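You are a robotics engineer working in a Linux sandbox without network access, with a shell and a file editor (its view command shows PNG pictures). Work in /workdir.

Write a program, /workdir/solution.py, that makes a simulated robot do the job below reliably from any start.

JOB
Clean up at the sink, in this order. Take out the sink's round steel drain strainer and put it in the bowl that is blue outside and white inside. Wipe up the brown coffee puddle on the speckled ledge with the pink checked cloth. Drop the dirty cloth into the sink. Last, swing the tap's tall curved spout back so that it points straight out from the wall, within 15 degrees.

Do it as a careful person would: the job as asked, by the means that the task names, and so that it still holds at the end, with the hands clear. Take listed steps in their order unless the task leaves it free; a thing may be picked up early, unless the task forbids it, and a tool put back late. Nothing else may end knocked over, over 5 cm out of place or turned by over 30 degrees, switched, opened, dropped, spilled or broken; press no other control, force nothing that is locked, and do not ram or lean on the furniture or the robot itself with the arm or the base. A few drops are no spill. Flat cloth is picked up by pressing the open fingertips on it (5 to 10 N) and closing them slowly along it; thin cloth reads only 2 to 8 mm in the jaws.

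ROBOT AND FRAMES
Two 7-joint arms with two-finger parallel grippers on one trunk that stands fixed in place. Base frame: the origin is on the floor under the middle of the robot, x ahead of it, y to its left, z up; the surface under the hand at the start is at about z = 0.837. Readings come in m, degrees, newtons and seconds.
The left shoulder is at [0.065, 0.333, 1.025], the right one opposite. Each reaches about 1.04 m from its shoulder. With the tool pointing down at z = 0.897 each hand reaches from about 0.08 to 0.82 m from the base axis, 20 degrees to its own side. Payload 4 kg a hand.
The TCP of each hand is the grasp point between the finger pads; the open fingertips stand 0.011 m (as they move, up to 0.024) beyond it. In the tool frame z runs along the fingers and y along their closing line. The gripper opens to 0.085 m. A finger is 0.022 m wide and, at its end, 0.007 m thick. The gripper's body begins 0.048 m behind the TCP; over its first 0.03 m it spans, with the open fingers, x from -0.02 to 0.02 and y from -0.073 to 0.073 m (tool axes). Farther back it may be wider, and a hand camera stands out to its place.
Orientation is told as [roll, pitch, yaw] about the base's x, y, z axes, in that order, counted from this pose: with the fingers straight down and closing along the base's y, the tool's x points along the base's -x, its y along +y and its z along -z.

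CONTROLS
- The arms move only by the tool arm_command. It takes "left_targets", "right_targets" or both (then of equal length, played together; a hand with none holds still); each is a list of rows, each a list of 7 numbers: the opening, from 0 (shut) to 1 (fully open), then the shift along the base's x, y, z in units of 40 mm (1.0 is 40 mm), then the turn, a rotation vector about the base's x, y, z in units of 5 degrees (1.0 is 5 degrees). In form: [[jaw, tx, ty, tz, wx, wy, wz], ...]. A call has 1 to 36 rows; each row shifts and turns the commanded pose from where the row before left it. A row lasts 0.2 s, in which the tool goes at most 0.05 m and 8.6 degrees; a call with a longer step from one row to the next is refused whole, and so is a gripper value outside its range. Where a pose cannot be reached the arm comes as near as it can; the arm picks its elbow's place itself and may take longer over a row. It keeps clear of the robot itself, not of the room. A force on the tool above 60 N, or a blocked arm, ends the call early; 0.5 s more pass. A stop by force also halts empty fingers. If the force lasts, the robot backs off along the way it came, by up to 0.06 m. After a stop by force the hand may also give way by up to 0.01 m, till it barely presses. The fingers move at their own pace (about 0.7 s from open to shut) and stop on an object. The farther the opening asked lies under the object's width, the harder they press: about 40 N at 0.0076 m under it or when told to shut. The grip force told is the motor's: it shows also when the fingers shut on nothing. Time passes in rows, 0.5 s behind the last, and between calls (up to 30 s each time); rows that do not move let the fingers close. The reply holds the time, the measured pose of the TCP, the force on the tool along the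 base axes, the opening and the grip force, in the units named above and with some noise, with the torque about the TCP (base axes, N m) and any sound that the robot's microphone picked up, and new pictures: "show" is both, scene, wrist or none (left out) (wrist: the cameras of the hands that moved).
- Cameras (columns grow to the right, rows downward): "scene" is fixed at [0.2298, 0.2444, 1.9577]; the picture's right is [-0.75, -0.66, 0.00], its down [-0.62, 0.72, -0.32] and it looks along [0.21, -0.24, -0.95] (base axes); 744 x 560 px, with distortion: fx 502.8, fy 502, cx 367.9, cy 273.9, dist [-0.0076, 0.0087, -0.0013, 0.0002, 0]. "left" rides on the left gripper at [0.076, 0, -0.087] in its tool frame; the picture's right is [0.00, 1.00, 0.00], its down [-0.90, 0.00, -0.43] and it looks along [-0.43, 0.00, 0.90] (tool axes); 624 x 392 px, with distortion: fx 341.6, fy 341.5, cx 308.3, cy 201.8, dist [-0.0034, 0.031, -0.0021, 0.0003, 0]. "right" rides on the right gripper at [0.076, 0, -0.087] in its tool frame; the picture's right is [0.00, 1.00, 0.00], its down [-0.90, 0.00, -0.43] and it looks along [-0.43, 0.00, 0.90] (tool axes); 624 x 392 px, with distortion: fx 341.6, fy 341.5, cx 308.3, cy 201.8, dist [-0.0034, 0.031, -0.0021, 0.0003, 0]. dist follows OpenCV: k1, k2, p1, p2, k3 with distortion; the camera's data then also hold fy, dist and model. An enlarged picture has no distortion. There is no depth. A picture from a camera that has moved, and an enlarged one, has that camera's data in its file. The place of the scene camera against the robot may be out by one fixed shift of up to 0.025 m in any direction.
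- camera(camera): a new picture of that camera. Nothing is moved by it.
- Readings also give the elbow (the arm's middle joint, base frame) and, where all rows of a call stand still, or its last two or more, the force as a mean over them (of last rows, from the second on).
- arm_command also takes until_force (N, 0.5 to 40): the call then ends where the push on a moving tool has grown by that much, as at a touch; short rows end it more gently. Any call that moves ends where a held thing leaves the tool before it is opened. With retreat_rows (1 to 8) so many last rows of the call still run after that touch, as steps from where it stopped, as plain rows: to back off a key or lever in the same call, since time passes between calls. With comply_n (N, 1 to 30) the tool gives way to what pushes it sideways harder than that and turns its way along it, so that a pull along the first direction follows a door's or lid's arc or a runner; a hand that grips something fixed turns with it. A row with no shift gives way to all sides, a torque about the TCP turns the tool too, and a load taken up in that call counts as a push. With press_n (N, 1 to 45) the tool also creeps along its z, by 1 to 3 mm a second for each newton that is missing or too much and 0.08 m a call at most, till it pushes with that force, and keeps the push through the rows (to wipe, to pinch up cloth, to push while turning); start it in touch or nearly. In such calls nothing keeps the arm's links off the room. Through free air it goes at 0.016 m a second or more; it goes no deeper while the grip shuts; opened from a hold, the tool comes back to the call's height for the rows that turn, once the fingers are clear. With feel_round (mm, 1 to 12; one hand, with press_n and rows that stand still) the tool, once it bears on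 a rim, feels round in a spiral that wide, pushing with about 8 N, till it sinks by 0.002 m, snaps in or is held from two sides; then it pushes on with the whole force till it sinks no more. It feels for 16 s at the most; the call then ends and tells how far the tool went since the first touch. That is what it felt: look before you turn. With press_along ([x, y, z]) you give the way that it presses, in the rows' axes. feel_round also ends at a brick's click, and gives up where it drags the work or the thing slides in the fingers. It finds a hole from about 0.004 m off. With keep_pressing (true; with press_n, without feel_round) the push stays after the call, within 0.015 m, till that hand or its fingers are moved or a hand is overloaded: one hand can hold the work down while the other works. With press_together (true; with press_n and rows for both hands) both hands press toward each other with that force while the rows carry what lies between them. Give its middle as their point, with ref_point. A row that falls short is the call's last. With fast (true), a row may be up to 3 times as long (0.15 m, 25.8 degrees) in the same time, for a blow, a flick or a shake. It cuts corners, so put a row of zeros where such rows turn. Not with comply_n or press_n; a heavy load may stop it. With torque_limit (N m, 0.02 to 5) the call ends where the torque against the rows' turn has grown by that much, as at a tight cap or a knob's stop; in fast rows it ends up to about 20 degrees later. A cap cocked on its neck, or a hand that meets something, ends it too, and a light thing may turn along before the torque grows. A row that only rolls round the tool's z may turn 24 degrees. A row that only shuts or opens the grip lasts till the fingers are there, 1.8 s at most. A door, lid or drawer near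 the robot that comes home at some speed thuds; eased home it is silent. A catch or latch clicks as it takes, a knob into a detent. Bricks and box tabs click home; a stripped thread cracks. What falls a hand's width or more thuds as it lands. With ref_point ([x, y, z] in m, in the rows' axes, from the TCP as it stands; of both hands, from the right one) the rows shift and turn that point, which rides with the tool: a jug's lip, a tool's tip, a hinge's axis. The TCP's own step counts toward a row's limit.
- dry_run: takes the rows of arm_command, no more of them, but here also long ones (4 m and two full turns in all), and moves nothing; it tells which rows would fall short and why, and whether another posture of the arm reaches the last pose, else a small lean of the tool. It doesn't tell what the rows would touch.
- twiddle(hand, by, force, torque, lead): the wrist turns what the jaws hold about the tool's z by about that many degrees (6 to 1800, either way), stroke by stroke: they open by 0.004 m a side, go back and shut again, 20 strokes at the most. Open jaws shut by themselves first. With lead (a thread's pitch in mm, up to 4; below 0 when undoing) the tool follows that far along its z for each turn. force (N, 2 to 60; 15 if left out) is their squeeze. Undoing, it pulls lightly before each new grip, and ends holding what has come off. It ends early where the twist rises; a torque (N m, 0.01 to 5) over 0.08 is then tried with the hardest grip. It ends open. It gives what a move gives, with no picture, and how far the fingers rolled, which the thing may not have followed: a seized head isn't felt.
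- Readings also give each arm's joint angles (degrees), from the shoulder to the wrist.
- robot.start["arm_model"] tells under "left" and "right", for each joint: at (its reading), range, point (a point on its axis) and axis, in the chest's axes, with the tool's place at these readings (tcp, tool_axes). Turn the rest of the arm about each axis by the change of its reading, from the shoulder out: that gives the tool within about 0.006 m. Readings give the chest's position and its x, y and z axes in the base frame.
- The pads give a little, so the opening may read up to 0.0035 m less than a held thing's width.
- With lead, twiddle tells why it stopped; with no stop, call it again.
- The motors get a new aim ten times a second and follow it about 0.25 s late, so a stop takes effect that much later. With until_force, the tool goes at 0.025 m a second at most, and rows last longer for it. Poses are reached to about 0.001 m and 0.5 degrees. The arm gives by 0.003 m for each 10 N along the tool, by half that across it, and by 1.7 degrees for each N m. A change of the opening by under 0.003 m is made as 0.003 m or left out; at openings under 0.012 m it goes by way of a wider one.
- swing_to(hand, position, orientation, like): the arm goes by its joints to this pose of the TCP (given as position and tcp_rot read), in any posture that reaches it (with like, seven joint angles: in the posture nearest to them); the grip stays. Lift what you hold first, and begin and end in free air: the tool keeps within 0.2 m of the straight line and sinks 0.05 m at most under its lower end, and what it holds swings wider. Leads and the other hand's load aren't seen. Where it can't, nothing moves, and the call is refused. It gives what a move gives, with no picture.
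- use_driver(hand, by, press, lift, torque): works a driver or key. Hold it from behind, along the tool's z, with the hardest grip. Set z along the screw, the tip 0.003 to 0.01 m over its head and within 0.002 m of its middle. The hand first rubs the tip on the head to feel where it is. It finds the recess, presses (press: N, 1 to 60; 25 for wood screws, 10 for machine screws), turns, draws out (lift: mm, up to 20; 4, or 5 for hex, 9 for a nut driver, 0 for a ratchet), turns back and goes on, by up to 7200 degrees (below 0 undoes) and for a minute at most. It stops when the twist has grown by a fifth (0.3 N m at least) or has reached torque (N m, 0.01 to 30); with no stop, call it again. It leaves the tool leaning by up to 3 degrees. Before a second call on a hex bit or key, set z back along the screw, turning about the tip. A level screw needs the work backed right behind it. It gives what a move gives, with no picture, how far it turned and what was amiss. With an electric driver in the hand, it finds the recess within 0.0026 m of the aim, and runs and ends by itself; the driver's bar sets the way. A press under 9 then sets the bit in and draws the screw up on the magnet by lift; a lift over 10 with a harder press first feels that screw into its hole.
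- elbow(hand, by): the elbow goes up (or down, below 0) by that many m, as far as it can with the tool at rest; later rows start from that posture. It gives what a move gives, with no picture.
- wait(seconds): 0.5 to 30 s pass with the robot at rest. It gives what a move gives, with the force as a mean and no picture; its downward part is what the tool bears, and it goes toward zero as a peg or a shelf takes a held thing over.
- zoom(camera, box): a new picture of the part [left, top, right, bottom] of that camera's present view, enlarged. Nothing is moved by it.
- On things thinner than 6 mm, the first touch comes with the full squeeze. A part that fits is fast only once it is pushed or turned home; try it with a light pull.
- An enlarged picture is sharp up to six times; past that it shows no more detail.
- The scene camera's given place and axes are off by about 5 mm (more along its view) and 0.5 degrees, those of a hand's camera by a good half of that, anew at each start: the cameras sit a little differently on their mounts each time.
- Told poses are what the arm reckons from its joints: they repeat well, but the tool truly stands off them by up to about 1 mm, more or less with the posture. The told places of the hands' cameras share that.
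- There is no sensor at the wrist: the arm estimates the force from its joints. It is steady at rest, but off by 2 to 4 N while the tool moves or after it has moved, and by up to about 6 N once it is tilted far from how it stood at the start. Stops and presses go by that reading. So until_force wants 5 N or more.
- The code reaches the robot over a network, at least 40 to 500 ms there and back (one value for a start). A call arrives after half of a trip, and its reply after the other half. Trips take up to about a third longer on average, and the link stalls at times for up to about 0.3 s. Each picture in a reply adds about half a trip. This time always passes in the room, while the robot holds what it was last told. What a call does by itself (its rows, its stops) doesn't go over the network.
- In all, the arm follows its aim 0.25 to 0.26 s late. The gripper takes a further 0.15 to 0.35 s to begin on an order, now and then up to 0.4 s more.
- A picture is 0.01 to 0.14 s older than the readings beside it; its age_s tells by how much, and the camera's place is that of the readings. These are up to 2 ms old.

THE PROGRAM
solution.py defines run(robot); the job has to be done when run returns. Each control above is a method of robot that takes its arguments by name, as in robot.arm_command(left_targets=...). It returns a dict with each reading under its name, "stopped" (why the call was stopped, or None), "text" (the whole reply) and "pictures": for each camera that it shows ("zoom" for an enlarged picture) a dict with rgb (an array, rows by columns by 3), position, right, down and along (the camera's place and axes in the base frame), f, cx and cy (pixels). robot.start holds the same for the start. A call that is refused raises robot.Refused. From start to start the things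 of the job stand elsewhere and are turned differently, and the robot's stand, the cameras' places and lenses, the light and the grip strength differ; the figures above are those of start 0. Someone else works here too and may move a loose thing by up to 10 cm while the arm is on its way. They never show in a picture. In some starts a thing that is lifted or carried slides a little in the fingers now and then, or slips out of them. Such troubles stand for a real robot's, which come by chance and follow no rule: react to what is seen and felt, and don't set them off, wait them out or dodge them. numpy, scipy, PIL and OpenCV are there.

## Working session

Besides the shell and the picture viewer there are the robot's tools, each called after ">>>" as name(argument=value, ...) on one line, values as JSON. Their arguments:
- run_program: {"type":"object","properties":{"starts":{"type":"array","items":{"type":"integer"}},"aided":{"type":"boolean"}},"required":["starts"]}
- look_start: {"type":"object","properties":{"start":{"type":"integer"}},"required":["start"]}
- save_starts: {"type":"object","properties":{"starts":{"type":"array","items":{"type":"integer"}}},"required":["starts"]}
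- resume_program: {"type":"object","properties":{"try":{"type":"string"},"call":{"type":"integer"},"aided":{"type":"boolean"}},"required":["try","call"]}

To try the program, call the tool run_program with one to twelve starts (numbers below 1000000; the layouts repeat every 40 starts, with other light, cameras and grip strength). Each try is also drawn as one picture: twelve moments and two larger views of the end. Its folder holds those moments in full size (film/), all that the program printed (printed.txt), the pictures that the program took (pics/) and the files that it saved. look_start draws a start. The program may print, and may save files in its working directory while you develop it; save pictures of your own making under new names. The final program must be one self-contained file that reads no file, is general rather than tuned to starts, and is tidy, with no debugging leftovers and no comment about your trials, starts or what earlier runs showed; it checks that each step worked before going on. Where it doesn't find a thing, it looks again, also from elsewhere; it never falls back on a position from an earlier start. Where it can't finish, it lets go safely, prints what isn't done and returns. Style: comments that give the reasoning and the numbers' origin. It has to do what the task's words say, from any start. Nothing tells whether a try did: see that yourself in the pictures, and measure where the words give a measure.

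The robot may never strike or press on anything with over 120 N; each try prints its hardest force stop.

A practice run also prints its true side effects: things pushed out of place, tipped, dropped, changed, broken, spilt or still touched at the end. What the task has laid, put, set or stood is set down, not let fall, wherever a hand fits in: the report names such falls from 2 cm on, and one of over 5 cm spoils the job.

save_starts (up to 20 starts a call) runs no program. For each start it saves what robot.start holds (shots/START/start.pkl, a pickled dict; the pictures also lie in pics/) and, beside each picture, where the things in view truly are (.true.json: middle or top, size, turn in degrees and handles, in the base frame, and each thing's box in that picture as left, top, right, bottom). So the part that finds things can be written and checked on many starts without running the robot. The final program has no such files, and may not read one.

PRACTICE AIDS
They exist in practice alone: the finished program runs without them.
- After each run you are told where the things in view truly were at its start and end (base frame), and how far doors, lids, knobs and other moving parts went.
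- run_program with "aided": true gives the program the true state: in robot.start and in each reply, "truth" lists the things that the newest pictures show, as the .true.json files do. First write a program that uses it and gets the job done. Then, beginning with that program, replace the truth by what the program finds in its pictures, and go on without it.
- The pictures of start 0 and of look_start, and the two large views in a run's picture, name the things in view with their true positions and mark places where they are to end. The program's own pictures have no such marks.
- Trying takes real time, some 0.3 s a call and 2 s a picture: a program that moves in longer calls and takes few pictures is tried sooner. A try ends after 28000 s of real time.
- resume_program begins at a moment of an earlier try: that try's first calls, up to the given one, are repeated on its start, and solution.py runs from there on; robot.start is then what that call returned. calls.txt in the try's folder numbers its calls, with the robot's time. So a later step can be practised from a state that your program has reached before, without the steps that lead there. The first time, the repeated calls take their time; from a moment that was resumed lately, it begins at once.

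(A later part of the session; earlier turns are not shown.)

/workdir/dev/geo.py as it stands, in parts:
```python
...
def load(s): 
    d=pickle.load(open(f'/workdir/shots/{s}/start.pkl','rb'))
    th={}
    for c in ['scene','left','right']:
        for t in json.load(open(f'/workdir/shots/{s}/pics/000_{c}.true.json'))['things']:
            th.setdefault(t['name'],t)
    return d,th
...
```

```bash
cd /workdir; ls runs; ls runs/*; cat runs/005_start17/printed.txt | cut -c1-260; cat runs/006_start17/printed.txt | cut -c1-260; cat runs/008_start17/printed.txt | cut -c1-260; cat runs/009_start17/printed.txt | cut -c1-260; cat dev/geo.py dev/m.py dev/t7.py dev/t8.py
```

```text
003_start8
004_start12
005_start17
006_start17
007_start17
008_start17
009_start17
runs/003_start8:
pics

runs/004_start12:
calls.txt
film
film.png
pics
printed.txt
solution.py

runs/005_start17:
calls.txt
film
film.png
pics
printed.txt
solution.py

runs/006_start17:
calls.txt
film
film.png
pics
printed.txt
solution.py

runs/007_start17:
calls.txt
film
film.png
pics
printed.txt
solution.py

runs/008_start17:
calls.txt
film
film.png
pics
printed.txt
solution.py

runs/009_start17:
calls.txt
film
film.png
pics
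printed.txt
solution.py
[-1.43121255e+01  8.80780809e+00  2.32952958e-10  6.85192431e+01
 -4.90686156e-02  1.02670930e+02  1.42808780e+01]
swing t 7.1 [0.4196, -0.4203, 1.2001] [-0.1, 0.1, 179.9] q [-12.5, 8.7, 2.4, 68.7, -0.5, 102.6, 14.7] el [0.1209, -0.3489, 1.4409] F [-1.0, 0.5, -1.3] gap 0.0852 0.0 
swing t 16.5 [0.4202, 0.2195, 1.1501] [-0.1, 0.0, 180.0] q [19.4, 8.6, 3.0, 78.0, -0.3, 93.5, -16.4] el [0.1209, 0.3138, 1.4411] F [0.6, 0.0, 0.5] gap 0.0852 0.0 
go t 17.4 [0.4201, 0.2195, 1.1503] [-0.1, 0.0, 179.9] q [19.4, 8.5, 3.0, 78.0, -0.3, 93.5, -16.4] el [0.1209, 0.3138, 1.4411] F [0.7, -0.2, 0.5] gap 0.0852 0.0 
go t 20.4 [0.6429, 0.2022, 1.0791] [0.4, 55.0, -179.6] q [53.1, 14.5, 39.6, 112.6, 63.3, 6.9, -79.2] el [0.1309, 0.2461, 1.4309] F [1.5, 2.0, -1.5] gap 0.0852 0.0 
go t 22.6 [0.7432, 0.251, 0.9515] [0.1, 24.7, 179.6] q [0.0, 40.6, -14.9, 72.0, 18.9, 45.0, -19.6] el [0.332, 0.336, 1.345] F [0.3, 0.1, 0.3] gap 0.0852 0.1 
go t 24.3 [0.8233, 0.2506, 0.8] [-0.2, 16.1, 180.0] q [2.6, 66.7, -13.5, 42.3, 17.3, 56.4, -14.0] el [0.446, 0.3179, 1.1929] F [1.0, -0.2, 1.0] gap 0.0852 0.0 
go t 25.8 [0.8281, 0.2506, 0.6997] [-0.1, 16.4, -180.0] q [2.9, 75.0, -12.0, 42.2, 17.6, 47.8, -14.6] el [0.4658, 0.315, 1.1351] F [1.5, -1.8, -0.2] gap 0.0336 0.2 
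go t 28.5 [0.8425, 0.2514, 0.6652] [0.2, 15.8, -179.9] q [3.3, 81.6, -12.4, 32.8, 16.8, 50.9, -12.4] el [0.4761, 0.3119, 1.0871] F [0.3, -0.7, -0.5] gap 0.0336 0.1 
[-5.06552044e+01  1.19810879e+01  1.57392775e-16  5.49527631e+01
 -5.20825460e-02  1.13069816e+02  2.06138762e+01]
swing t 6.8 [0.2997, -0.62, 1.25] [0.0, -0.1, 150.1] q [-48.3, 11.9, 3.4, 55.1, -0.8, 113.1, 21.4] el [0.1139, -0.3989, 1.4359] F [-0.6, -0.8, -1.0] gap 0.0852 0.0 
swing t 16.2 [0.4195, 0.2196, 1.15] [-0.2, 0.2, 179.8] q [19.3, 8.3, 2.8, 78.3, -0.2, 93.2, -16.4] el [0.1199, 0.3148, 1.4411] F [-1.0, 0.6, 1.7] gap 0.0852 0.0 
go t 19.0 [0.744, 0.2512, 0.9499] [0.3, 19.5, 174.4] q [6.5, 42.6, 0.2, 64.6, -0.3, 53.3, -0.6] el [0.3441, 0.303, 1.335] F [1.1, -1.1, -1.0] gap 0.0256 0.0 
go t 21.5 [0.8273, 0.2511, 0.6999] [-0.2, 15.4, 174.1] q [6.1, 74.8, 0.8, 41.1, -0.7, 48.7, 0.3] el [0.4639, 0.2921, 1.1349] F [1.7, 0.7, 0.8] gap 0.0256 0.0 
go t 22.8 [0.8406, 0.2507, 0.6703] [0.2, 14.9, 174.2] q [5.8, 80.8, 0.7, 32.0, -1.1, 52.2, 0.6] el [0.474, 0.293, 1.092] F [0.5, -1.1, 0.8] gap 0.0256 0.1 
go t 24.8 [0.8402, 0.2509, 0.6363] [0.2, 14.9, 174.2] q [5.8, 84.3, 0.7, 30.3, -1.1, 50.5, 0.6] el [0.4769, 0.293, 1.0659] F [-0.2, 0.1, 0.3] gap 0.0256 0.0 
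go t 26.2 [0.8399, 0.2508, 0.6355] [0.1, 14.9, 174.7] q [5.9, 84.4, 0.9, 30.3, -1.2, 50.4, 0.0] el [0.4771, 0.2919, 1.0662] F [-0.2, 0.2, -0.2] gap 0.0108 22.2 
go t 28.4 [0.8401, 0.2512, 0.7004] [0.2, 14.9, 174.7] q [5.8, 77.9, 0.8, 33.3, -1.0, 53.9, 0.0] el [0.4701, 0.294, 1.113] F [1.1, -0.5, -1.7] gap 0.0108 21.4 
go t 30.7 [0.7628, 0.2315, 0.9294] [0.2, 14.8, 174.7] q [8.5, 50.1, 0.8, 52.0, -0.1, 63.1, -2.7] el [0.3801, 0.288, 1.294] F [0.8, 0.0, -1.4] gap 0.0108 22.4 
go t 34.8 [0.3875, -0.1708, 0.9902] [-0.2, 15.3, 122.9] q [48.6, 32.0, -13.9, 76.3, 9.6, 57.4, -6.5] el [0.211, 0.1671, 1.3821] F [-0.2, 1.9, -0.6] gap 0.0108 22.5 
{'name': 'sink strainer', 'centre': [0.389, -0.173, 0.975], 'size': [0.086, 0.086, 0.037], 'yaw': -128.0, 'tilt': 0, 'foot_top_z': [0.956, 0.994]}
go t 36.6 [0.3871, -0.1701, 0.9094] [-0.2, 15.1, 123.4] q [49.3, 36.5, -12.4, 84.2, 11.3, 45.2, -8.7] el [0.2271, 0.1449, 1.364] F [-0.5, -0.2, 0.7] gap 0.0108 21.7 
go t 39.2 [0.387, -0.1699, 0.8786] [0.1, 14.9, 122.9] q [49.3, 38.9, -12.2, 86.2, 11.8, 41.1, -8.6] el [0.236, 0.134, 1.353] F [0.4, -0.4, 0.9] gap 0.0108 22.2 stopped in row 9 (left hand): the force on the tool changed by as much as was asked; the commanded p
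{'name': 'sink strainer', 'centre': [0.389, -0.172, 0.864], 'size': [0.086, 0.086, 0.037], 'yaw': -128.0, 'tilt': 1, 'foot_top_z': [0.845, 0.882]}
go t 40.6 [0.387, -0.1699, 0.8786] [0.1, 14.9, 122.9] q [49.3, 38.9, -12.2, 86.2, 11.8, 41.1, -8.6] el [0.236, 0.134, 1.353] F [0.4, -0.4, 0.5] gap 0.0256 0.1 
go t 42.2 [0.3867, -0.1694, 1.0003] [0.1, 14.9, 122.9] q [48.3, 31.7, -14.2, 75.0, 9.3, 59.4, -6.1] el [0.21, 0.1699, 1.3841] F [0.3, -0.4, -0.7] gap 0.0256 0.0 
go t 45.0 [0.6028, 0.1624, 0.98] [0.4, -0.1, -179.7] q [17.6, 38.2, 1.7, 63.9, -1.5, 78.0, -16.3] el [0.31, 0.2559, 1.3549] F [0.8, -0.7, 0.6] gap 0.0852 0.0 
go t 46.5 [0.6014, 0.1627, 0.8849] [-0.2, 0.0, 179.7] q [17.9, 42.7, 1.6, 73.7, -1.0, 63.7, -16.0] el [0.333, 0.2469, 1.3342] F [-0.4, -1.5, 0.4] gap 0.0852 0.1 
go t 48.9 [0.6023, 0.1619, 0.8564] [-0.1, 0.0, -179.8] q [18.0, 44.7, 1.6, 75.5, -1.2, 59.9, -16.5] el [0.3431, 0.2439, 1.324] F [0.3, -1.6, 3.2] gap 0.0852 0.1 stopped in row 8 (left hand): the force on the tool changed by as much as was asked; the commanded 
pinch t 55.5 [0.6033, 0.1616, 0.8687] [0.2, 0.4, -179.7] q [17.9, 43.7, 1.6, 75.0, -1.3, 61.0, -16.4] el [0.3381, 0.2461, 1.329] F [0.3, -0.7, 7.7] gap 0.0208 20.1 
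orce: [-0.55, -0.52, -0.73]
right_ft_torque: [0.08, -0.08, -0.04]
right_finger_gap: 0.0852
right_gripper_force: 0.1
right_joint angles: [-48.2, 11.9, 3.4, 55.1, -0.8, 113.1, 21.4]
right_elbow: [0.1139, -0.3989, 1.4359]
left joints allow a turn about the tool's z of: [230.0, -190.0]
chest position: [-0.0001, -0.0, 1.0247]
chest axes: [[1.0, 0.0, 0.0001], [0.0, 1.0, 0.0001], [-0.0001, -0.0001, 1.0]]
go t 57.5 [0.601, 0.1642, 0.916] [0.0, 0.0, -179.7] q [17.8, 40.7, 1.6, 71.3, -1.2, 68.0, -16.4] el [0.3229, 0.2511, 1.3439] F [0.5, 0.0, -1.7] gap 0.0204 19.6 
go t 59.6 [0.6017, 0.1633, 1.0197] [0.0, -0.1, -179.7] q [17.8, 37.1, 1.8, 58.6, -1.1, 84.4, -16.6] el [0.3031, 0.2569, 1.3598] F [-0.1, -0.4, 1.1] gap 0.0204 19.5 
{'name': 'checked cloth', 'centre': [0.609, 0.164, 1.002], 'corners': [[0.66, 0.209, 0.993], [0.55, 0.204, 0.993], [0.541, 0.134, 1.002], [0.671, 0.115, 0.993]], 'top_z': 1.032, 'own_corners': [[0.549, 0.13, 0.989], [0.541, 0.182, 0.995], [0.542, 0.191, 1.004]
go t 62.1 [0.3938, 0.1792, 0.8845] [-0.2, 0.4, 179.9] q [24.3, 20.3, -0.2, 115.6, 0.6, 43.8, -24.7] el [0.195, 0.2749, 1.42] F [1.5, -0.2, 1.0] gap 0.0204 19.8 
go t 63.8 [0.3942, 0.1788, 0.8709] [-0.2, 0.3, 179.9] q [24.3, 21.9, -0.2, 116.4, 0.6, 41.5, -24.7] el [0.2048, 0.2701, 1.4149] F [-2.2, 0.7, 2.4] gap 0.0204 19.6 stopped in row 5 (left hand): the force on the tool changed by as much as was asked; the commande
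wipe t 71.3 [0.4447, 0.326, 0.8685] [0.2, 0.2, 179.7] q [0.9, 23.9, 1.0, 113.5, -0.9, 42.3, 0.9] el [0.231, 0.333, 1.409] F [0.7, -5.5, 10.7] gap 0.0208 19.9 
go t 73.0 [0.618, 0.3363, 0.9552] [-0.2, -0.2, 179.9] q [0.4, 37.9, 2.1, 69.1, -1.1, 73.2, 1.7] el [0.3188, 0.3341, 1.3571] F [0.1, -0.6, -1.6] gap 0.0204 19.2 
go t 74.9 [0.8093, 0.2939, 0.9314] [0.1, 15.0, -179.9] q [3.7, 57.8, 2.9, 35.6, -1.9, 71.7, -2.2] el [0.4159, 0.312, 1.2489] F [-1.0, 1.4, -0.9] gap 0.0204 19.0 
go t 77.0 [0.8188, 0.2941, 0.6996] [0.1, 15.0, -179.9] q [3.7, 73.0, 2.5, 45.2, -2.3, 46.8, -2.0] el [0.4619, 0.3091, 1.1471] F [0.8, 0.3, -0.8] gap 0.0204 19.1 
go t 79.1 [0.819, 0.2946, 0.6994] [-0.1, 15.2, 179.8] q [3.8, 73.0, 2.6, 45.4, -2.1, 46.5, -1.9] el [0.4621, 0.309, 1.148] F [0.5, 0.5, -0.8] gap 0.0852 0.1 
go t 81.3 [0.7384, 0.294, 0.9299] [0.1, 19.8, 179.9] q [4.7, 42.1, 2.5, 69.5, -1.0, 48.7, -2.5] el [0.342, 0.3121, 1.337] F [0.8, -0.2, -0.9] gap 0.0852 0.1 
{'name': 'checked cloth', 'centre': [0.831, 0.293, 0.656], 'corners': [[0.894, 0.242, 0.652], [0.887, 0.342, 0.648], [0.763, 0.343, 0.662], [0.772, 0.236, 0.647]], 'top_z': 0.679, 'own_corners': [[0.765, 0.251, 0.649], [0.762, 0.317, 0.647], [0.758, 0.324, 0.6
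go t 84.4 [0.6988, 0.294, 1.0006] [0.5, 79.9, -179.5] q [14.6, 37.6, 11.8, 128.1, -4.2, -64.5, -6.3] el [0.311, 0.27, 1.3571] F [3.0, 1.0, -1.0] gap 0.0852 0.1 
go t 86.3 [0.7392, 0.1037, 1.0489] [-117.3, 89.8, 62.8] q [37.5, 43.8, 9.0, 109.5, -34.8, -64.1, 9.9] el [0.2951, 0.1559, 1.328] F [2.0, 2.8, -1.5] gap 0.0852 0.0 
{'name': 'tap spout', 'centre': [1.049, 0.253, 1.075], 'handles': [[1.05, 0.254, 1.061]], 'moves': 'turns', 'axis': [0.0, 0.0, 1.0], 'pivot': [1.05, 0.254, 0.981], 'now': 45.0, 'shut_open': [0.0, 60.0]}
{'name': 'tap nozzle', 'centre': [0.928, 0.151, 1.048], 'handles': [[0.914, 0.139, 0.982]], 'moves': 'turns', 'axis': [-0.71, 0.71, 0.0], 'pivot': [0.965, 0.186, 1.183], 'now': -0.0, 'shut_open': [0.0, 28.0]}
{'name': 'tap hose', 'centre': [1.006, 0.22, 1.183], 'moves': 'turns', 'axis': [-0.71, 0.71, 0.0], 'pivot': [1.042, 0.248, 1.155], 'now': -0.0, 'shut_open': [0.0, 22.0]}
{'name': 'tap lever', 'centre': [1.009, 0.256, 0.96], 'handles': [[1.007, 0.256, 0.983]], 'moves': 'turns', 'axis': [1.0, 0.0, 0.0], 'pivot': [1.01, 0.256, 0.951], 'now': 0.0, 'shut_open': [0.0, 90.0]}
go t 87.9 [0.7394, 0.2537, 1.0506] [178.7, 79.9, -1.2] q [22.1, 49.1, 15.0, 119.6, -13.9, -85.6, -8.4] el [0.3579, 0.2148, 1.2989] F [3.1, 3.2, -0.9] gap 0.0852 0.0 
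{'name': 'tap spout', 'centre': [1.049, 0.253, 1.075], 'handles': [[1.05, 0.254, 1.061]], 'moves': 'turns', 'axis': [0.0, 0.0, 1.0], 'pivot': [1.05, 0.254, 0.981], 'now': 45.0, 'shut_open': [0.0, 60.0]}
{'name': 'tap nozzle', 'centre': [0.928, 0.151, 1.048], 'handles': [[0.914, 0.139, 0.982]], 'moves': 'turns', 'axis': [-0.71, 0.71, 0.0], 'pivot': [0.965, 0.186, 1.183], 'now': -0.0, 'shut_open': [0.0, 28.0]}
{'name': 'tap lever', 'centre': [1.009, 0.256, 0.96], 'handles': [[1.007, 0.256, 0.983]], 'moves': 'turns', 'axis': [1.0, 0.0, 0.0], 'pivot': [1.01, 0.256, 0.951], 'now': 0.0, 'shut_open': [0.0, 90.0]}
{'name': 'tap hose', 'centre': [1.006, 0.22, 1.183], 'moves': 'turns', 'axis': [-0.71, 0.71, 0.0], 'pivot': [1.042, 0.248, 1.155], 'now': -0.0, 'shut_open': [0.0, 22.0]}
go t 90.1 [0.8308, 0.1187, 1.0195] [-1.1, 80.1, -166.1] q [38.1, 51.5, 12.3, 82.2, -68.4, -45.6, 38.3] el [0.323, 0.1299, 1.285] F [0.7, 1.1, -2.3] gap 0.0512 0.1 
go t 94.5 [0.9166, 0.1409, 1.0067] [-0.4, 80.1, -165.4] q [31.2, 59.9, 12.7, 65.1, -72.1, -37.9, 46.4] el [0.375, 0.146, 1.2349] F [2.3, 1.6, -1.2] gap 0.0512 0.0 
go t 97.0 [0.8927, 0.1773, 1.0046] [1.8, 79.8, -166.8] q [28.2, 54.5, 12.4, 78.3, -53.3, -37.4, 28.9] el [0.365, 0.173, 1.268] F [2.9, 0.9, -2.6] gap 0.0516 0.5 
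[('tap spout', 34.7), ('tap nozzle', -0.3), ('tap lever', 0.0), ('tap hose', -0.1)]
go t 98.9 [0.8814, 0.2069, 1.0049] [-0.6, 80.2, -173.2] q [22.7, 51.5, 9.4, 85.7, -37.0, -39.1, 18.2] el [0.3659, 0.2079, 1.2859] F [3.2, 1.6, -1.1] gap 0.0512 0.0 
[('tap spout', 24.1), ('tap nozzle', -0.6), ('tap lever', 0.0), ('tap hose', -0.1)]
go t 100.9 [0.8757, 0.235, 1.0047] [-0.5, 80.1, -176.9] q [15.9, 49.6, 5.8, 90.2, -23.0, -40.5, 10.7] el [0.37, 0.2471, 1.2969] F [3.3, 3.1, -2.1] gap 0.0512 0.1 
[('tap spout', 14.4), ('tap nozzle', -0.7), ('tap lever', 0.0), ('tap hose', -0.1)]
go t 102.9 [0.8753, 0.2661, 1.0054] [1.4, 79.8, -178.3] q [8.5, 48.5, 2.2, 92.1, -10.6, -40.6, 4.9] el [0.3729, 0.2892, 1.303] F [2.9, 1.8, -1.1] gap 0.0516 0.1 
[('tap spout', 4.5), ('tap nozzle', -0.9), ('tap lever', 0.0), ('tap hose', -0.2)]
go t 104.0 [0.8756, 0.2542, 1.0048] [1.2, 79.8, -178.5] q [10.1, 48.8, 2.7, 91.7, -12.5, -40.5, 5.8] el [0.3731, 0.28, 1.302] F [2.2, 2.7, -1.7] gap 0.0852 0.0 
go t 105.5 [0.754, 0.2543, 1.0359] [1.5, 79.8, -178.3] q [12.4, 35.7, 2.0, 115.5, -13.6, -51.5, 5.2] el [0.3011, 0.2822, 1.366] F [2.5, 2.7, -1.8] gap 0.0852 0.2 
[('tap spout', 4.5), ('tap nozzle', -0.9), ('tap lever', 0.0), ('tap hose', -0.2)]
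go t 107.0 [0.7206, 0.1499, 1.0486] [-176.5, 85.1, 3.4] q [27.3, 45.2, 0.6, 116.9, -27.3, -78.7, 8.1] el [0.3278, 0.1979, 1.321] F [3.4, 2.5, -1.8] gap 0.0852 0.1 
[('tap spout', 4.5), ('tap nozzle', -0.9), ('tap lever', 0.0), ('tap hose', -0.2)]
import pickle,json,cv2,numpy as np
def load(s): 
    d=pickle.load(open(f'/workdir/shots/{s}/start.pkl','rb'))
    th={}
    for c in ['scene','left','right']:
        for t in json.load(open(f'/workdir/shots/{s}/pics/000_{c}.true.json'))['things']:
            th.setdefault(t['name'],t)
    return d,th
def loadpic(p):
    c=json.load(open(p.replace('.png','.json')))
    for k in('position','right','down','along','dist'):
        if k in c: c[k]=np.array(c[k])
    c['rgb']=cv2.imread(p)[...,::-1].copy()
    return c
def proj(c,P):
    d=np.asarray(P,float)-c['position']
    z=d@c['along']; x=d@c['right']/z; y=d@c['down']/z
    if 'dist' in c:
        k1,k2,p1,p2,k3=c['dist']; r=x*x+y*y; g=1+k1*r+k2*r*r+k3*r**3
        x,y=x*g+2*p1*x*y+p2*(r+2*x*x), y*g+p1*(r+2*y*y)+2*p2*x*y
    return np.stack([c['cx']+c['f']*x,c['cy']+c.get('fy',c['f'])*y],-1)
def ray(c,uv):
    K=np.array([[c['f'],0,c['cx']],[0,c.get('fy',c['f']),c['cy']],[0,0,1.]])
    n=cv2.undistortPoints(np.array(uv,float).reshape(-1,1,2),K,np.array(c.get('dist',np.zeros(5)),float)).reshape(-1,2)
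    d=n[:,:1]*c['right']+n[:,1:]*c['down']+c['along']
    return d/np.linalg.norm(d,axis=1,keepdims=True)
def onz(c,uv,z):
    d=ray(c,uv); return c['position']+d*((z-c['position'][2])/d[:,2:])
def tri(obs):
    A=np.zeros((3,3));b=np.zeros(3)
    for p,d in obs:
        M=np.eye(3)-np.outer(d,d);A+=M;b+=M@p
    x=np.linalg.solve(A,b)
    return x,[round(float(np.linalg.norm(np.cross(x-p,d))),4) for p,d in obs]
def ortho(c,x0,x1,y0,y1,z,res):
    xs=np.arange(x1,x0,-res); ys=np.arange(y1,y0,-res)
    P=np.stack(np.broadcast_arrays(xs[:,None],ys[None,:],z),-1)
    uv=proj(c,P).astype(np.float32)
    return cv2.remap(c['rgb'],uv[...,0],uv[...,1],cv2.INTER_LINEAR)
import sys,cv2,numpy as np
# usage: m.py cols width files...
cols=int(sys.argv[1]); W=int(sys.argv[2]); fs=sys.argv[3:]
ims=[]
for f in fs:
    im=cv2.imread(f); h,w=im.shape[:2]; im=cv2.resize(im,(W,int(h*W/w)),interpolation=cv2.INTER_AREA if W<w else cv2.INTER_CUBIC)
    cv2.putText(im,'/'.join(f.split('/')[-3:]).replace('/pics','').replace('.png',''),(4,14),0,.45,(0,255,255),1); ims.append(im)
rows=[]
for i in range(0,len(ims),cols):
    r=ims[i:i+cols]; H=max(x.shape[0] for x in r)
    r=[np.pad(x,((0,H-x.shape[0]),(0,0),(0,0))) for x in r]+[np.zeros((H,W,3),np.uint8)]*(cols-len(r))
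    rows.append(np.hstack(r))
cv2.imwrite('/workdir/dev/a.jpg',np.vstack(rows),[1,90])
import sys,time; sys.path.insert(0,'dev')
from geo import load
from p1 import *
np.set_printoptions(precision=3,suppress=True,linewidth=200)
for s in range(40):
    d,th=load(s); v=View(d['pictures']['scene']); S=np.array(th['sink strainer']['centre']); B=th['cereal bowl']['centre']; C=th['checked cloth']['centre']
    t=time.time()
    dr=find_drains(v); bo=find_bowls(v); cl=find_cloth(v,.855); pu=find_puddle(v)
    print(s,'D',[(round(a,2),round(apart(p,S),3)) for a,p in dr],'B',[(round(a,2),round(apart(p,B),3),round(blueness(v,p),2)) for a,p in bo],'C',cl is not None and round(apart(cl.mean(0),C),3),'P',pu is not None and ((pu.mean(0)-S)[:2],len(pu)),round(time.time()-t,1))
import sys,time; sys.path.insert(0,'dev')
from geo import loadpic
from vis import *
np.set_printoptions(precision=4,suppress=True,linewidth=200)
for f in ['005_start17/pics/%03d_left'%k for k in (6,7,9,10,12)]+['005_start17/pics/011_zoom','006_start17/pics/013_left','008_start17/pics/042_left','004_start12/pics/001_zoom']:
    v=View(loadpic('runs/'+f+'.png')); t=time.time()
    r=find_hole_patterns(v,SEATED_Z,around((.83,.27),.17))
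    print(f,[(round(a,2),p[:2]) for a,p in r], r and fit_hole_pattern(v,r[0][1]), [(round(a,2),p[:2]) for a,p in find_drains(v,around((.83,.27),.2))][:2],round(time.time()-t,2))
v=View(loadpic('runs/006_start17/pics/019_left.png')); r=find_hole_patterns(v,.846,around((.39,-.17),.17)); print(r,fit_hole_pattern(v,r[0][1]))
for k in (14,15,19):
    v=View(loadpic('runs/006_start17/pics/%03d_left.png'%k)); print(k,[(round(a,2),p[:2],round(blueness(v,p),2)) for a,p in find_bowls(v,around((.39,-.17),.25))])
for fs in (['008_start17/pics/043_left','008_start17/pics/044_left'],['008_start17/pics/044_left','008_start17/pics/046_left'],['009_start17/pics/059_left','009_start17/pics/060_left']):
    vs=[View(loadpic('runs/'+f+'.png')) for f in fs]; t=time.time()
    print(fit_spout(vs,((.95,1.15),(.1,.4))),time.time()-t)
cv2.imwrite('dev/a.jpg',np.hstack([upright_contrast(View(loadpic('runs/'+f+'.png')))*255 for f in ['008_start17/pics/044_left','008_start17/pics/046_left','009_start17/pics/060_left']]))
```

View /workdir/start0/pics/000_scene.png

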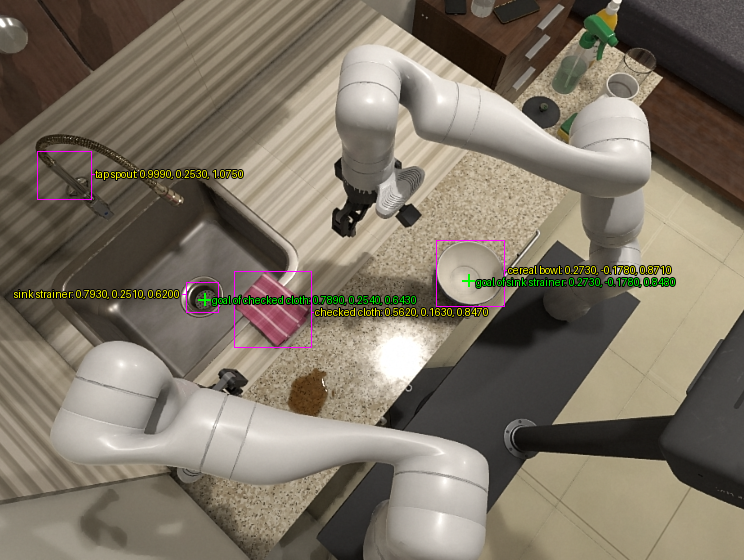

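```bash
cd /workdir; cat > dev/t9.py <<'E'
import sys; sys.path.insert(0,'dev')
from geo import load
import numpy as np
np.set_printoptions(precision=3,suppress=True,linewidth=220)
for s in range(40):
    d,th=load(s)
    print(s,np.array(d['left_position']),d['left_tcp_rot'],np.round(d['left_joint angles']).astype(int),'|',np.array(d['right_position']),d['right_tcp_rot'],np.round(d['right_joint angles']).astype(int),'S',th['sink strainer']['centre'][:2],'B',th['cereal bowl']['centre'][:2])
d,th=load(0)
print([k for k in d]); print(d['arm_model']['left']); print({k:v for k,v in d['pictures']['left'].items() if k!='rgb'})
E
python3 dev/t9.py; cat runs/006_start17/calls.txt | cut -c1-200
```

```text
0 [0.406 0.361 1.192] [0.0, -0.1, -0.1] [  61   15   90   76  -15  103 -155] | [ 0.458 -0.044  1.171] [0.1, 0.0, -0.1] [ 36  26   0  50   0 104 144] S [0.793, 0.251] B [0.273, -0.178]
1 [0.411 0.356 1.171] [-0.1, -0.1, 0.0] [113 -29  78  80  29 105 151] | [ 0.371 -0.058  1.171] [0.0, 0.1, 0.0] [ 42  14   1  67   0  99 139] S [0.793, 0.301] B [0.361, -0.088]
2 [0.354 0.293 1.196] [0.0, 0.0, 0.0] [110 -25  65  82  24 107 141] | [ 0.369 -0.07   1.171] [0.1, 0.0, 0.0] [ 38  13  -3  69   1  98 139] S [0.843, 0.301] B [0.449, -0.216]
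3 [0.402 0.223 1.171] [0.0, 0.0, 0.0] [ 12   7  -6  77   1  97 162] | [ 0.361 -0.106  1.171] [0.0, 0.0, 0.0] [ 36   9  -1  74   0  97 143] S [0.793, 0.201] B [0.441, -0.149]
4 [0.306 0.22  1.257] [0.0, 0.0, 0.0] [102 -11  60  72  11 114 142] | [ 0.358 -0.114  1.196] [0.0, 0.0, 0.0] [ 33   8  -4  70   0 102 144] S [0.793, 0.201] B [0.325, -0.325]
5 [0.39  0.246 1.171] [0.0, 0.1, 0.2] [ -2   4 -18  79   1  97 164] | [ 0.357 -0.118  1.171] [0.0, 0.0, 0.0] [ 33   7  -2  76   0  97 144] S [0.793, 0.201] B [0.338, -0.38]
6 [0.373 0.268 1.197] [0.0, 0.0, 0.0] [-53  22 -98  76  23 106 142] | [ 0.459 -0.027  1.171] [0.1, -0.1, 0.0] [ 36  28  -3  46   1 106 142] S [0.793, 0.251] B [0.404, -0.152]
7 [0.297 0.231 1.225] [-0.1, 0.0, -0.1] [ 44  -7  18  80   2 107 154] | [ 0.456 -0.056  1.171] [0.0, 0.0, -0.1] [ 30  25 -10  51   4 104 142] S [0.793, 0.201] B [0.342, -0.074]
8 [0.368 0.276 1.202] [0.0, 0.0, 0.0] [-58  18 -96  76  19 105 147] | [ 0.367 -0.082  1.212] [0.0, 0.0, 0.0] [ 38  13  -1  62   0 106 141] S [0.843, 0.251] B [0.51, -0.128]
9 [0.278 0.254 1.256] [0.0, 0.0, 0.0] [ 68 -12  34  76   7 114 149] | [ 0.457 -0.048  1.171] [0.0, 0.0, 0.0] [ 31  26  -8  50   4 104 142] S [0.793, 0.251] B [0.441, -0.127]
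10 [0.374 0.268 1.199] [0.0, 0.0, 0.0] [ 12   2   1  77   0 102 169] | [ 0.458 -0.037  1.171] [0.0, 0.0, 0.0] [ 34  27  -5  48   2 105 142] S [0.793, 0.251] B [0.298, -0.01]
11 [0.307 0.218 1.247] [0.0, 0.0, 0.0] [ 58  -4  30  73   2 111 153] | [ 0.371 -0.06   1.191] [-0.1, 0.1, 0.0] [ 41  14   0  63   0 103 139] S [0.843, 0.301] B [0.45, -0.199]
12 [0.339 0.31  1.226] [0.0, 0.0, 0.0] [ -72   20 -109   75   20  111  149] | [ 0.457 -0.047  1.171] [0.0, 0.1, -0.1] [ 33  26  -5  50   2 104 143] S [0.793, 0.301] B [0.367, -0.054]
13 [0.301 0.225 1.239] [0.0, 0.0, 0.0] [ 55  -6  27  76   3 109 153] | [ 0.46  -0.021  1.171] [0.1, -0.1, 0.0] [ 36  29  -4  45   2 106 141] S [0.793, 0.301] B [0.375, -0.253]
14 [0.386 0.25  1.171] [-0.1, 0.0, -0.1] [  9   3  -5  80   0  96 166] | [ 0.374 -0.043  1.225] [0.0, 0.0, 0.0] [ 41  18  -3  51   1 110 137] S [0.793, 0.201] B [0.369, 0.006]
15 [0.348 0.3   1.223] [0.0, 0.0, 0.0] [ -63   24 -109   74   25  112  142] | [ 0.37  -0.069  1.171] [0.0, 0.1, -0.3] [ 41  13   1  69   0  98 140] S [0.793, 0.251] B [0.287, 0.048]
16 [0.425 0.34  1.172] [0.0, -0.1, 0.0] [  57   14   80   78  -14   99 -160] | [ 0.362 -0.101  1.171] [0.1, -0.1, -0.1] [ 35   9  -2  73   0  97 143] S [0.793, 0.251] B [0.324, -0.288]
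17 [0.311 0.212 1.243] [0.0, -0.1, 0.0] [ 45  -3  19  73   1 110 154] | [ 0.368 -0.077  1.172] [0.1, 0.0, -0.1] [ 36  12  -4  70   1  98 140] S [0.843, 0.251] B [0.387, -0.17]
18 [0.363 0.282 1.211] [0.0, 0.0, 0.0] [ 10   0   1  76   0 104 171] | [ 0.372 -0.051  1.171] [0.1, 0.0, 0.1] [ 49  15  11  66  -3  99 141] S [0.793, 0.201] B [0.353, -0.25]
19 [0.356 0.289 1.197] [0.0, 0.0, -0.1] [ -61   24 -107   79   24  107  141] | [ 0.459 -0.007  1.171] [0.0, 0.0, -0.1] [ 38  31  -3  42   2 107 140] S [0.793, 0.251] B [0.325, 0.033]
20 [0.379 0.259 1.196] [-0.1, 0.0, 0.0] [  3   3 -10  76   0 101 167] | [ 0.368 -0.076  1.171] [0.0, 0.0, 0.0] [ 37  12  -3  70   1  98 140] S [0.793, 0.251] B [0.456, -0.074]
21 [0.309 0.214 1.22 ] [0.0, 0.0, 0.0] [ 40  -4  13  78   1 106 154] | [ 0.458 -0.042  1.171] [0.1, 0.0, 0.0] [ 36  26   0  49   0 104 144] S [0.793, 0.251] B [0.401, -0.022]
22 [0.339 0.31  1.171] [0.0, 0.1, -0.1] [ 53  -8  42  89   5  97 169] | [ 0.374 -0.039  1.224] [0.0, 0.1, 0.0] [ 41  19  -3  51   1 110 137] S [0.793, 0.301] B [0.434, -0.271]
23 [0.321 0.197 1.2  ] [-0.1, -0.1, 0.1] [ 29  -2   2  80   0 102 153] | [ 0.372 -0.056  1.17 ] [-0.1, 0.1, 0.0] [ 38  15  -4  67   1  99 138] S [0.793, 0.251] B [0.471, -0.168]
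24 [0.312 0.21  1.227] [-0.1, 0.0, 0.0] [ 37  -3  11  76   1 107 154] | [ 0.457 -0.052  1.171] [0.0, 0.0, 0.0] [ 30  26  -9  51   4 104 143] S [0.793, 0.251] B [0.312, -0.122]
25 [0.348 0.3   1.172] [0.0, -0.1, 0.0] [106 -26  63  88  24 104 140] | [ 0.372 -0.059  1.171] [0.0, 0.0, 0.0] [ 38  14  -4  67   1  99 138] S [0.793, 0.301] B [0.304, -0.119]
26 [0.383 0.386 1.171] [0.0, 0.0, 0.0] [   1    2   11   82    0   96 -169] | [ 0.46  -0.001  1.171] [0.1, 0.0, 0.0] [ 36  32  -7  41   4 108 139] S [0.843, 0.301] B [0.422, -0.009]
27 [0.357 0.289 1.192] [0.3, 0.1, 0.1] [ -63   22 -104   79   22  105  144] | [ 0.364 -0.096  1.17 ] [-0.1, 0.1, 0.0] [ 36  10  -2  73   0  98 142] S [0.793, 0.251] B [0.356, -0.237]
28 [0.378 0.262 1.171] [0.0, 0.0, 0.0] [ -1   2 -13  82   0  96 168] | [ 0.368 -0.075  1.171] [0.1, 0.0, 0.1] [ 40  12   1  70   0  98 141] S [0.793, 0.201] B [0.301, -0.09]
29 [0.349 0.3   1.171] [0.0, 0.0, 0.0] [109 -28  62  88  26 105 137] | [ 0.46  -0.017  1.171] [0.0, 0.0, -0.1] [ 37  30  -2  44   1 106 141] S [0.793, 0.301] B [0.377, -0.063]
30 [0.302 0.225 1.239] [0.0, 0.0, 0.0] [ 37  -5  12  76   1 109 155] | [ 0.457 -0.051  1.17 ] [0.0, 0.0, 0.0] [ 32  26  -6  51   3 104 143] S [0.843, 0.301] B [0.415, -0.229]
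31 [0.29  0.239 1.248] [-0.1, 0.0, 0.0] [ 51  -8  24  76   3 111 154] | [ 0.458 -0.037  1.171] [0.0, 0.0, 0.0] [ 34  27  -5  48   2 105 142] S [0.793, 0.301] B [0.378, -0.216]
32 [0.344 0.306 1.198] [0.1, 0.0, 0.1] [ 87 -14  62  83  13 103 158] | [ 0.459 -0.027  1.171] [0.1, 0.0, 0.0] [ 36  28  -3  46   1 106 142] S [0.793, 0.301] B [0.319, -0.166]
33 [0.347 0.303 1.227] [-0.2, -0.1, 0.0] [ 91 -13  66  76  12 108 159] | [ 0.458 -0.038  1.171] [0.1, -0.1, 0.1] [ 36  27  -1  48   0 105 144] S [0.793, 0.251] B [0.369, -0.019]
34 [0.364 0.283 1.22 ] [0.2, -0.2, 0.1] [118 -26  68  76  26 112 138] | [ 0.457 -0.048  1.171] [0.0, 0.0, 0.0] [ 32  26  -6  50   3 104 143] S [0.793, 0.251] B [0.289, -0.242]
35 [0.414 0.409 1.171] [0.0, -0.1, 0.0] [  47   15   81   78  -15  100 -149] | [ 0.371 -0.064  1.171] [0.0, 0.0, 0.0] [ 41  14   1  68   0  98 140] S [0.793, 0.251] B [0.44, -0.006]
36 [0.376 0.265 1.171] [0.0, 0.0, 0.0] [  2   2 -10  82   0  96 168] | [ 0.372 -0.053  1.171] [0.0, 0.0, 0.0] [ 39  15  -4  66   1  99 138] S [0.843, 0.251] B [0.395, -0.323]
37 [0.305 0.22  1.238] [0.0, 0.0, 0.0] [ 37  -4  11  75   1 109 155] | [ 0.376 -0.025  1.242] [0.1, -0.1, 0.0] [ 45  22   2  43  -1 115 137] S [0.793, 0.251] B [0.375, -0.198]
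38 [0.337 0.313 1.194] [0.0, 0.0, 0.1] [ 40  -6  32  84   3 101 172] | [ 0.372 -0.055  1.171] [0.0, 0.0, 0.0] [ 42  14   1  67   0  99 139] S [0.793, 0.251] B [0.355, 0.061]
39 [0.385 0.25  1.171] [0.0, 0.0, 0.0] [ -4   4 -18  80   1  96 165] | [ 0.372 -0.056  1.196] [0.0, 0.0, 0.0] [ 43  15   2  61  -1 104 139] S [0.843, 0.251] B [0.407, -0.344]
['stopped', 'text', 'clock', 'left_position', 'left_tcp_rot', 'left_force', 'left_ft_torque', 'left_finger_gap', 'left_gripper_force', 'left_joint angles', 'left_elbow', 'right_position', 'right_tcp_rot', 'right_force', 'right_ft_torque', 'right_finger_gap', 'right_gripper_force', 'right_joint angles', 'right_elbow', 'chest position', 'chest axes', 'pictures', 'arm_model']
{'at': [60.67, 14.91, 89.68, 75.99, -15.35, 103.35, -154.59], 'range': [[-175.0, 175.0], [-126.0, 126.0], [-175.0, 175.0], [2.0, 145.0], [-175.0, 175.0], [-117.0, 117.0], [-175.0, 175.0]], 'point': [[0.06, 0.33, -0.1284], [0.0647, 0.3326, 0.0], [0.0968, 0.2886, 0.2033], [0.1263, 0.236, 0.405], [0.3124, 0.3174, 0.4518], [0.4056, 0.3614, 0.4764], [0.406, 0.3613, 0.309]], 'axis': [[0.0, 0.0, -1.0], [0.8718, 0.4899, 0.0], [0.126, -0.2243, 0.9663], [-0.4685, 0.8452, 0.2572], [0.8789, 0.4164, 0.2326], [-0.428, 0.9038, -0.0003], [0.0018, 0.0005, -1.0]], 'slides': [False, False, False, False, False, False, False], 'tcp': [0.4062, 0.3614, 0.1669], 'tool_axes': [[-1.0, 0.0011, -0.0017], [0.0011, 1.0, 0.0005], [0.0018, 0.0005, -1.0]]}
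{'position': array([0.33 , 0.362, 1.277]), 'right': array([ 0.001,  1.   , -0.001]), 'down': array([ 0.901, -0.001,  0.433]), 'along': array([ 0.433, -0.001, -0.901]), 'f': 341.6, 'cx': 308.3, 'cy': 201.8, 'fy': 341.5, 'dist': array([-0.003,  0.031, -0.002,  0.   ,  0.   ]), 'model': 'radial', 'age_s': 0.109}
1 6.8 s swing_to
2 16.2 s swing_to
3 19.0 s arm_command
4 21.5 s arm_command
5 22.8 s arm_command
6 24.8 s arm_command
7 26.2 s arm_command
8 28.4 s arm_command
9 30.7 s arm_command
10 34.8 s arm_command
11 36.6 s arm_command
12 39.2 s arm_command
13 40.6 s arm_command
14 42.2 s arm_command
15 45.0 s arm_command
16 46.5 s arm_command
17 48.9 s arm_command
18 55.5 s arm_command
19 57.5 s arm_command
20 59.6 s arm_command
```

```bash
cd /workdir; python3 dev/m.py 3 520 runs/006_start17/pics/0{10,11,13,14,15,19,21,22,24}_left.png 2>&1; ls runs/006_start17/pics runs/007_start17/pics runs/008_start17/pics | grep png | tr '\n' ' '
```

```text
000_left.png 000_right.png 000_scene.png 009_left.png 010_left.png 011_left.png 013_left.png 013_scene.png 014_left.png 014_scene.png 015_left.png 016_left.png 019_left.png 019_scene.png 020_left.png 020_scene.png 021_left.png 022_left.png 023_left.png 023_scene.png 024_left.png 024_scene.png 025_left.png 025_scene.png 029_left.png 029_scene.png 034_left.png 034_scene.png 030_left.png 030_scene.png 031_zoom.png 037_zoom.png 039_left.png 041_left.png 042_left.png 042_scene.png 043_left.png 044_left.png 046_left.png 
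```

```bash
cd /workdir; python3 dev/m.py 3 560 runs/006_start17/pics/0{09,10,11,13,14,15,16,19,20,21,23,24}_left.png
```

```text
(no output)
```

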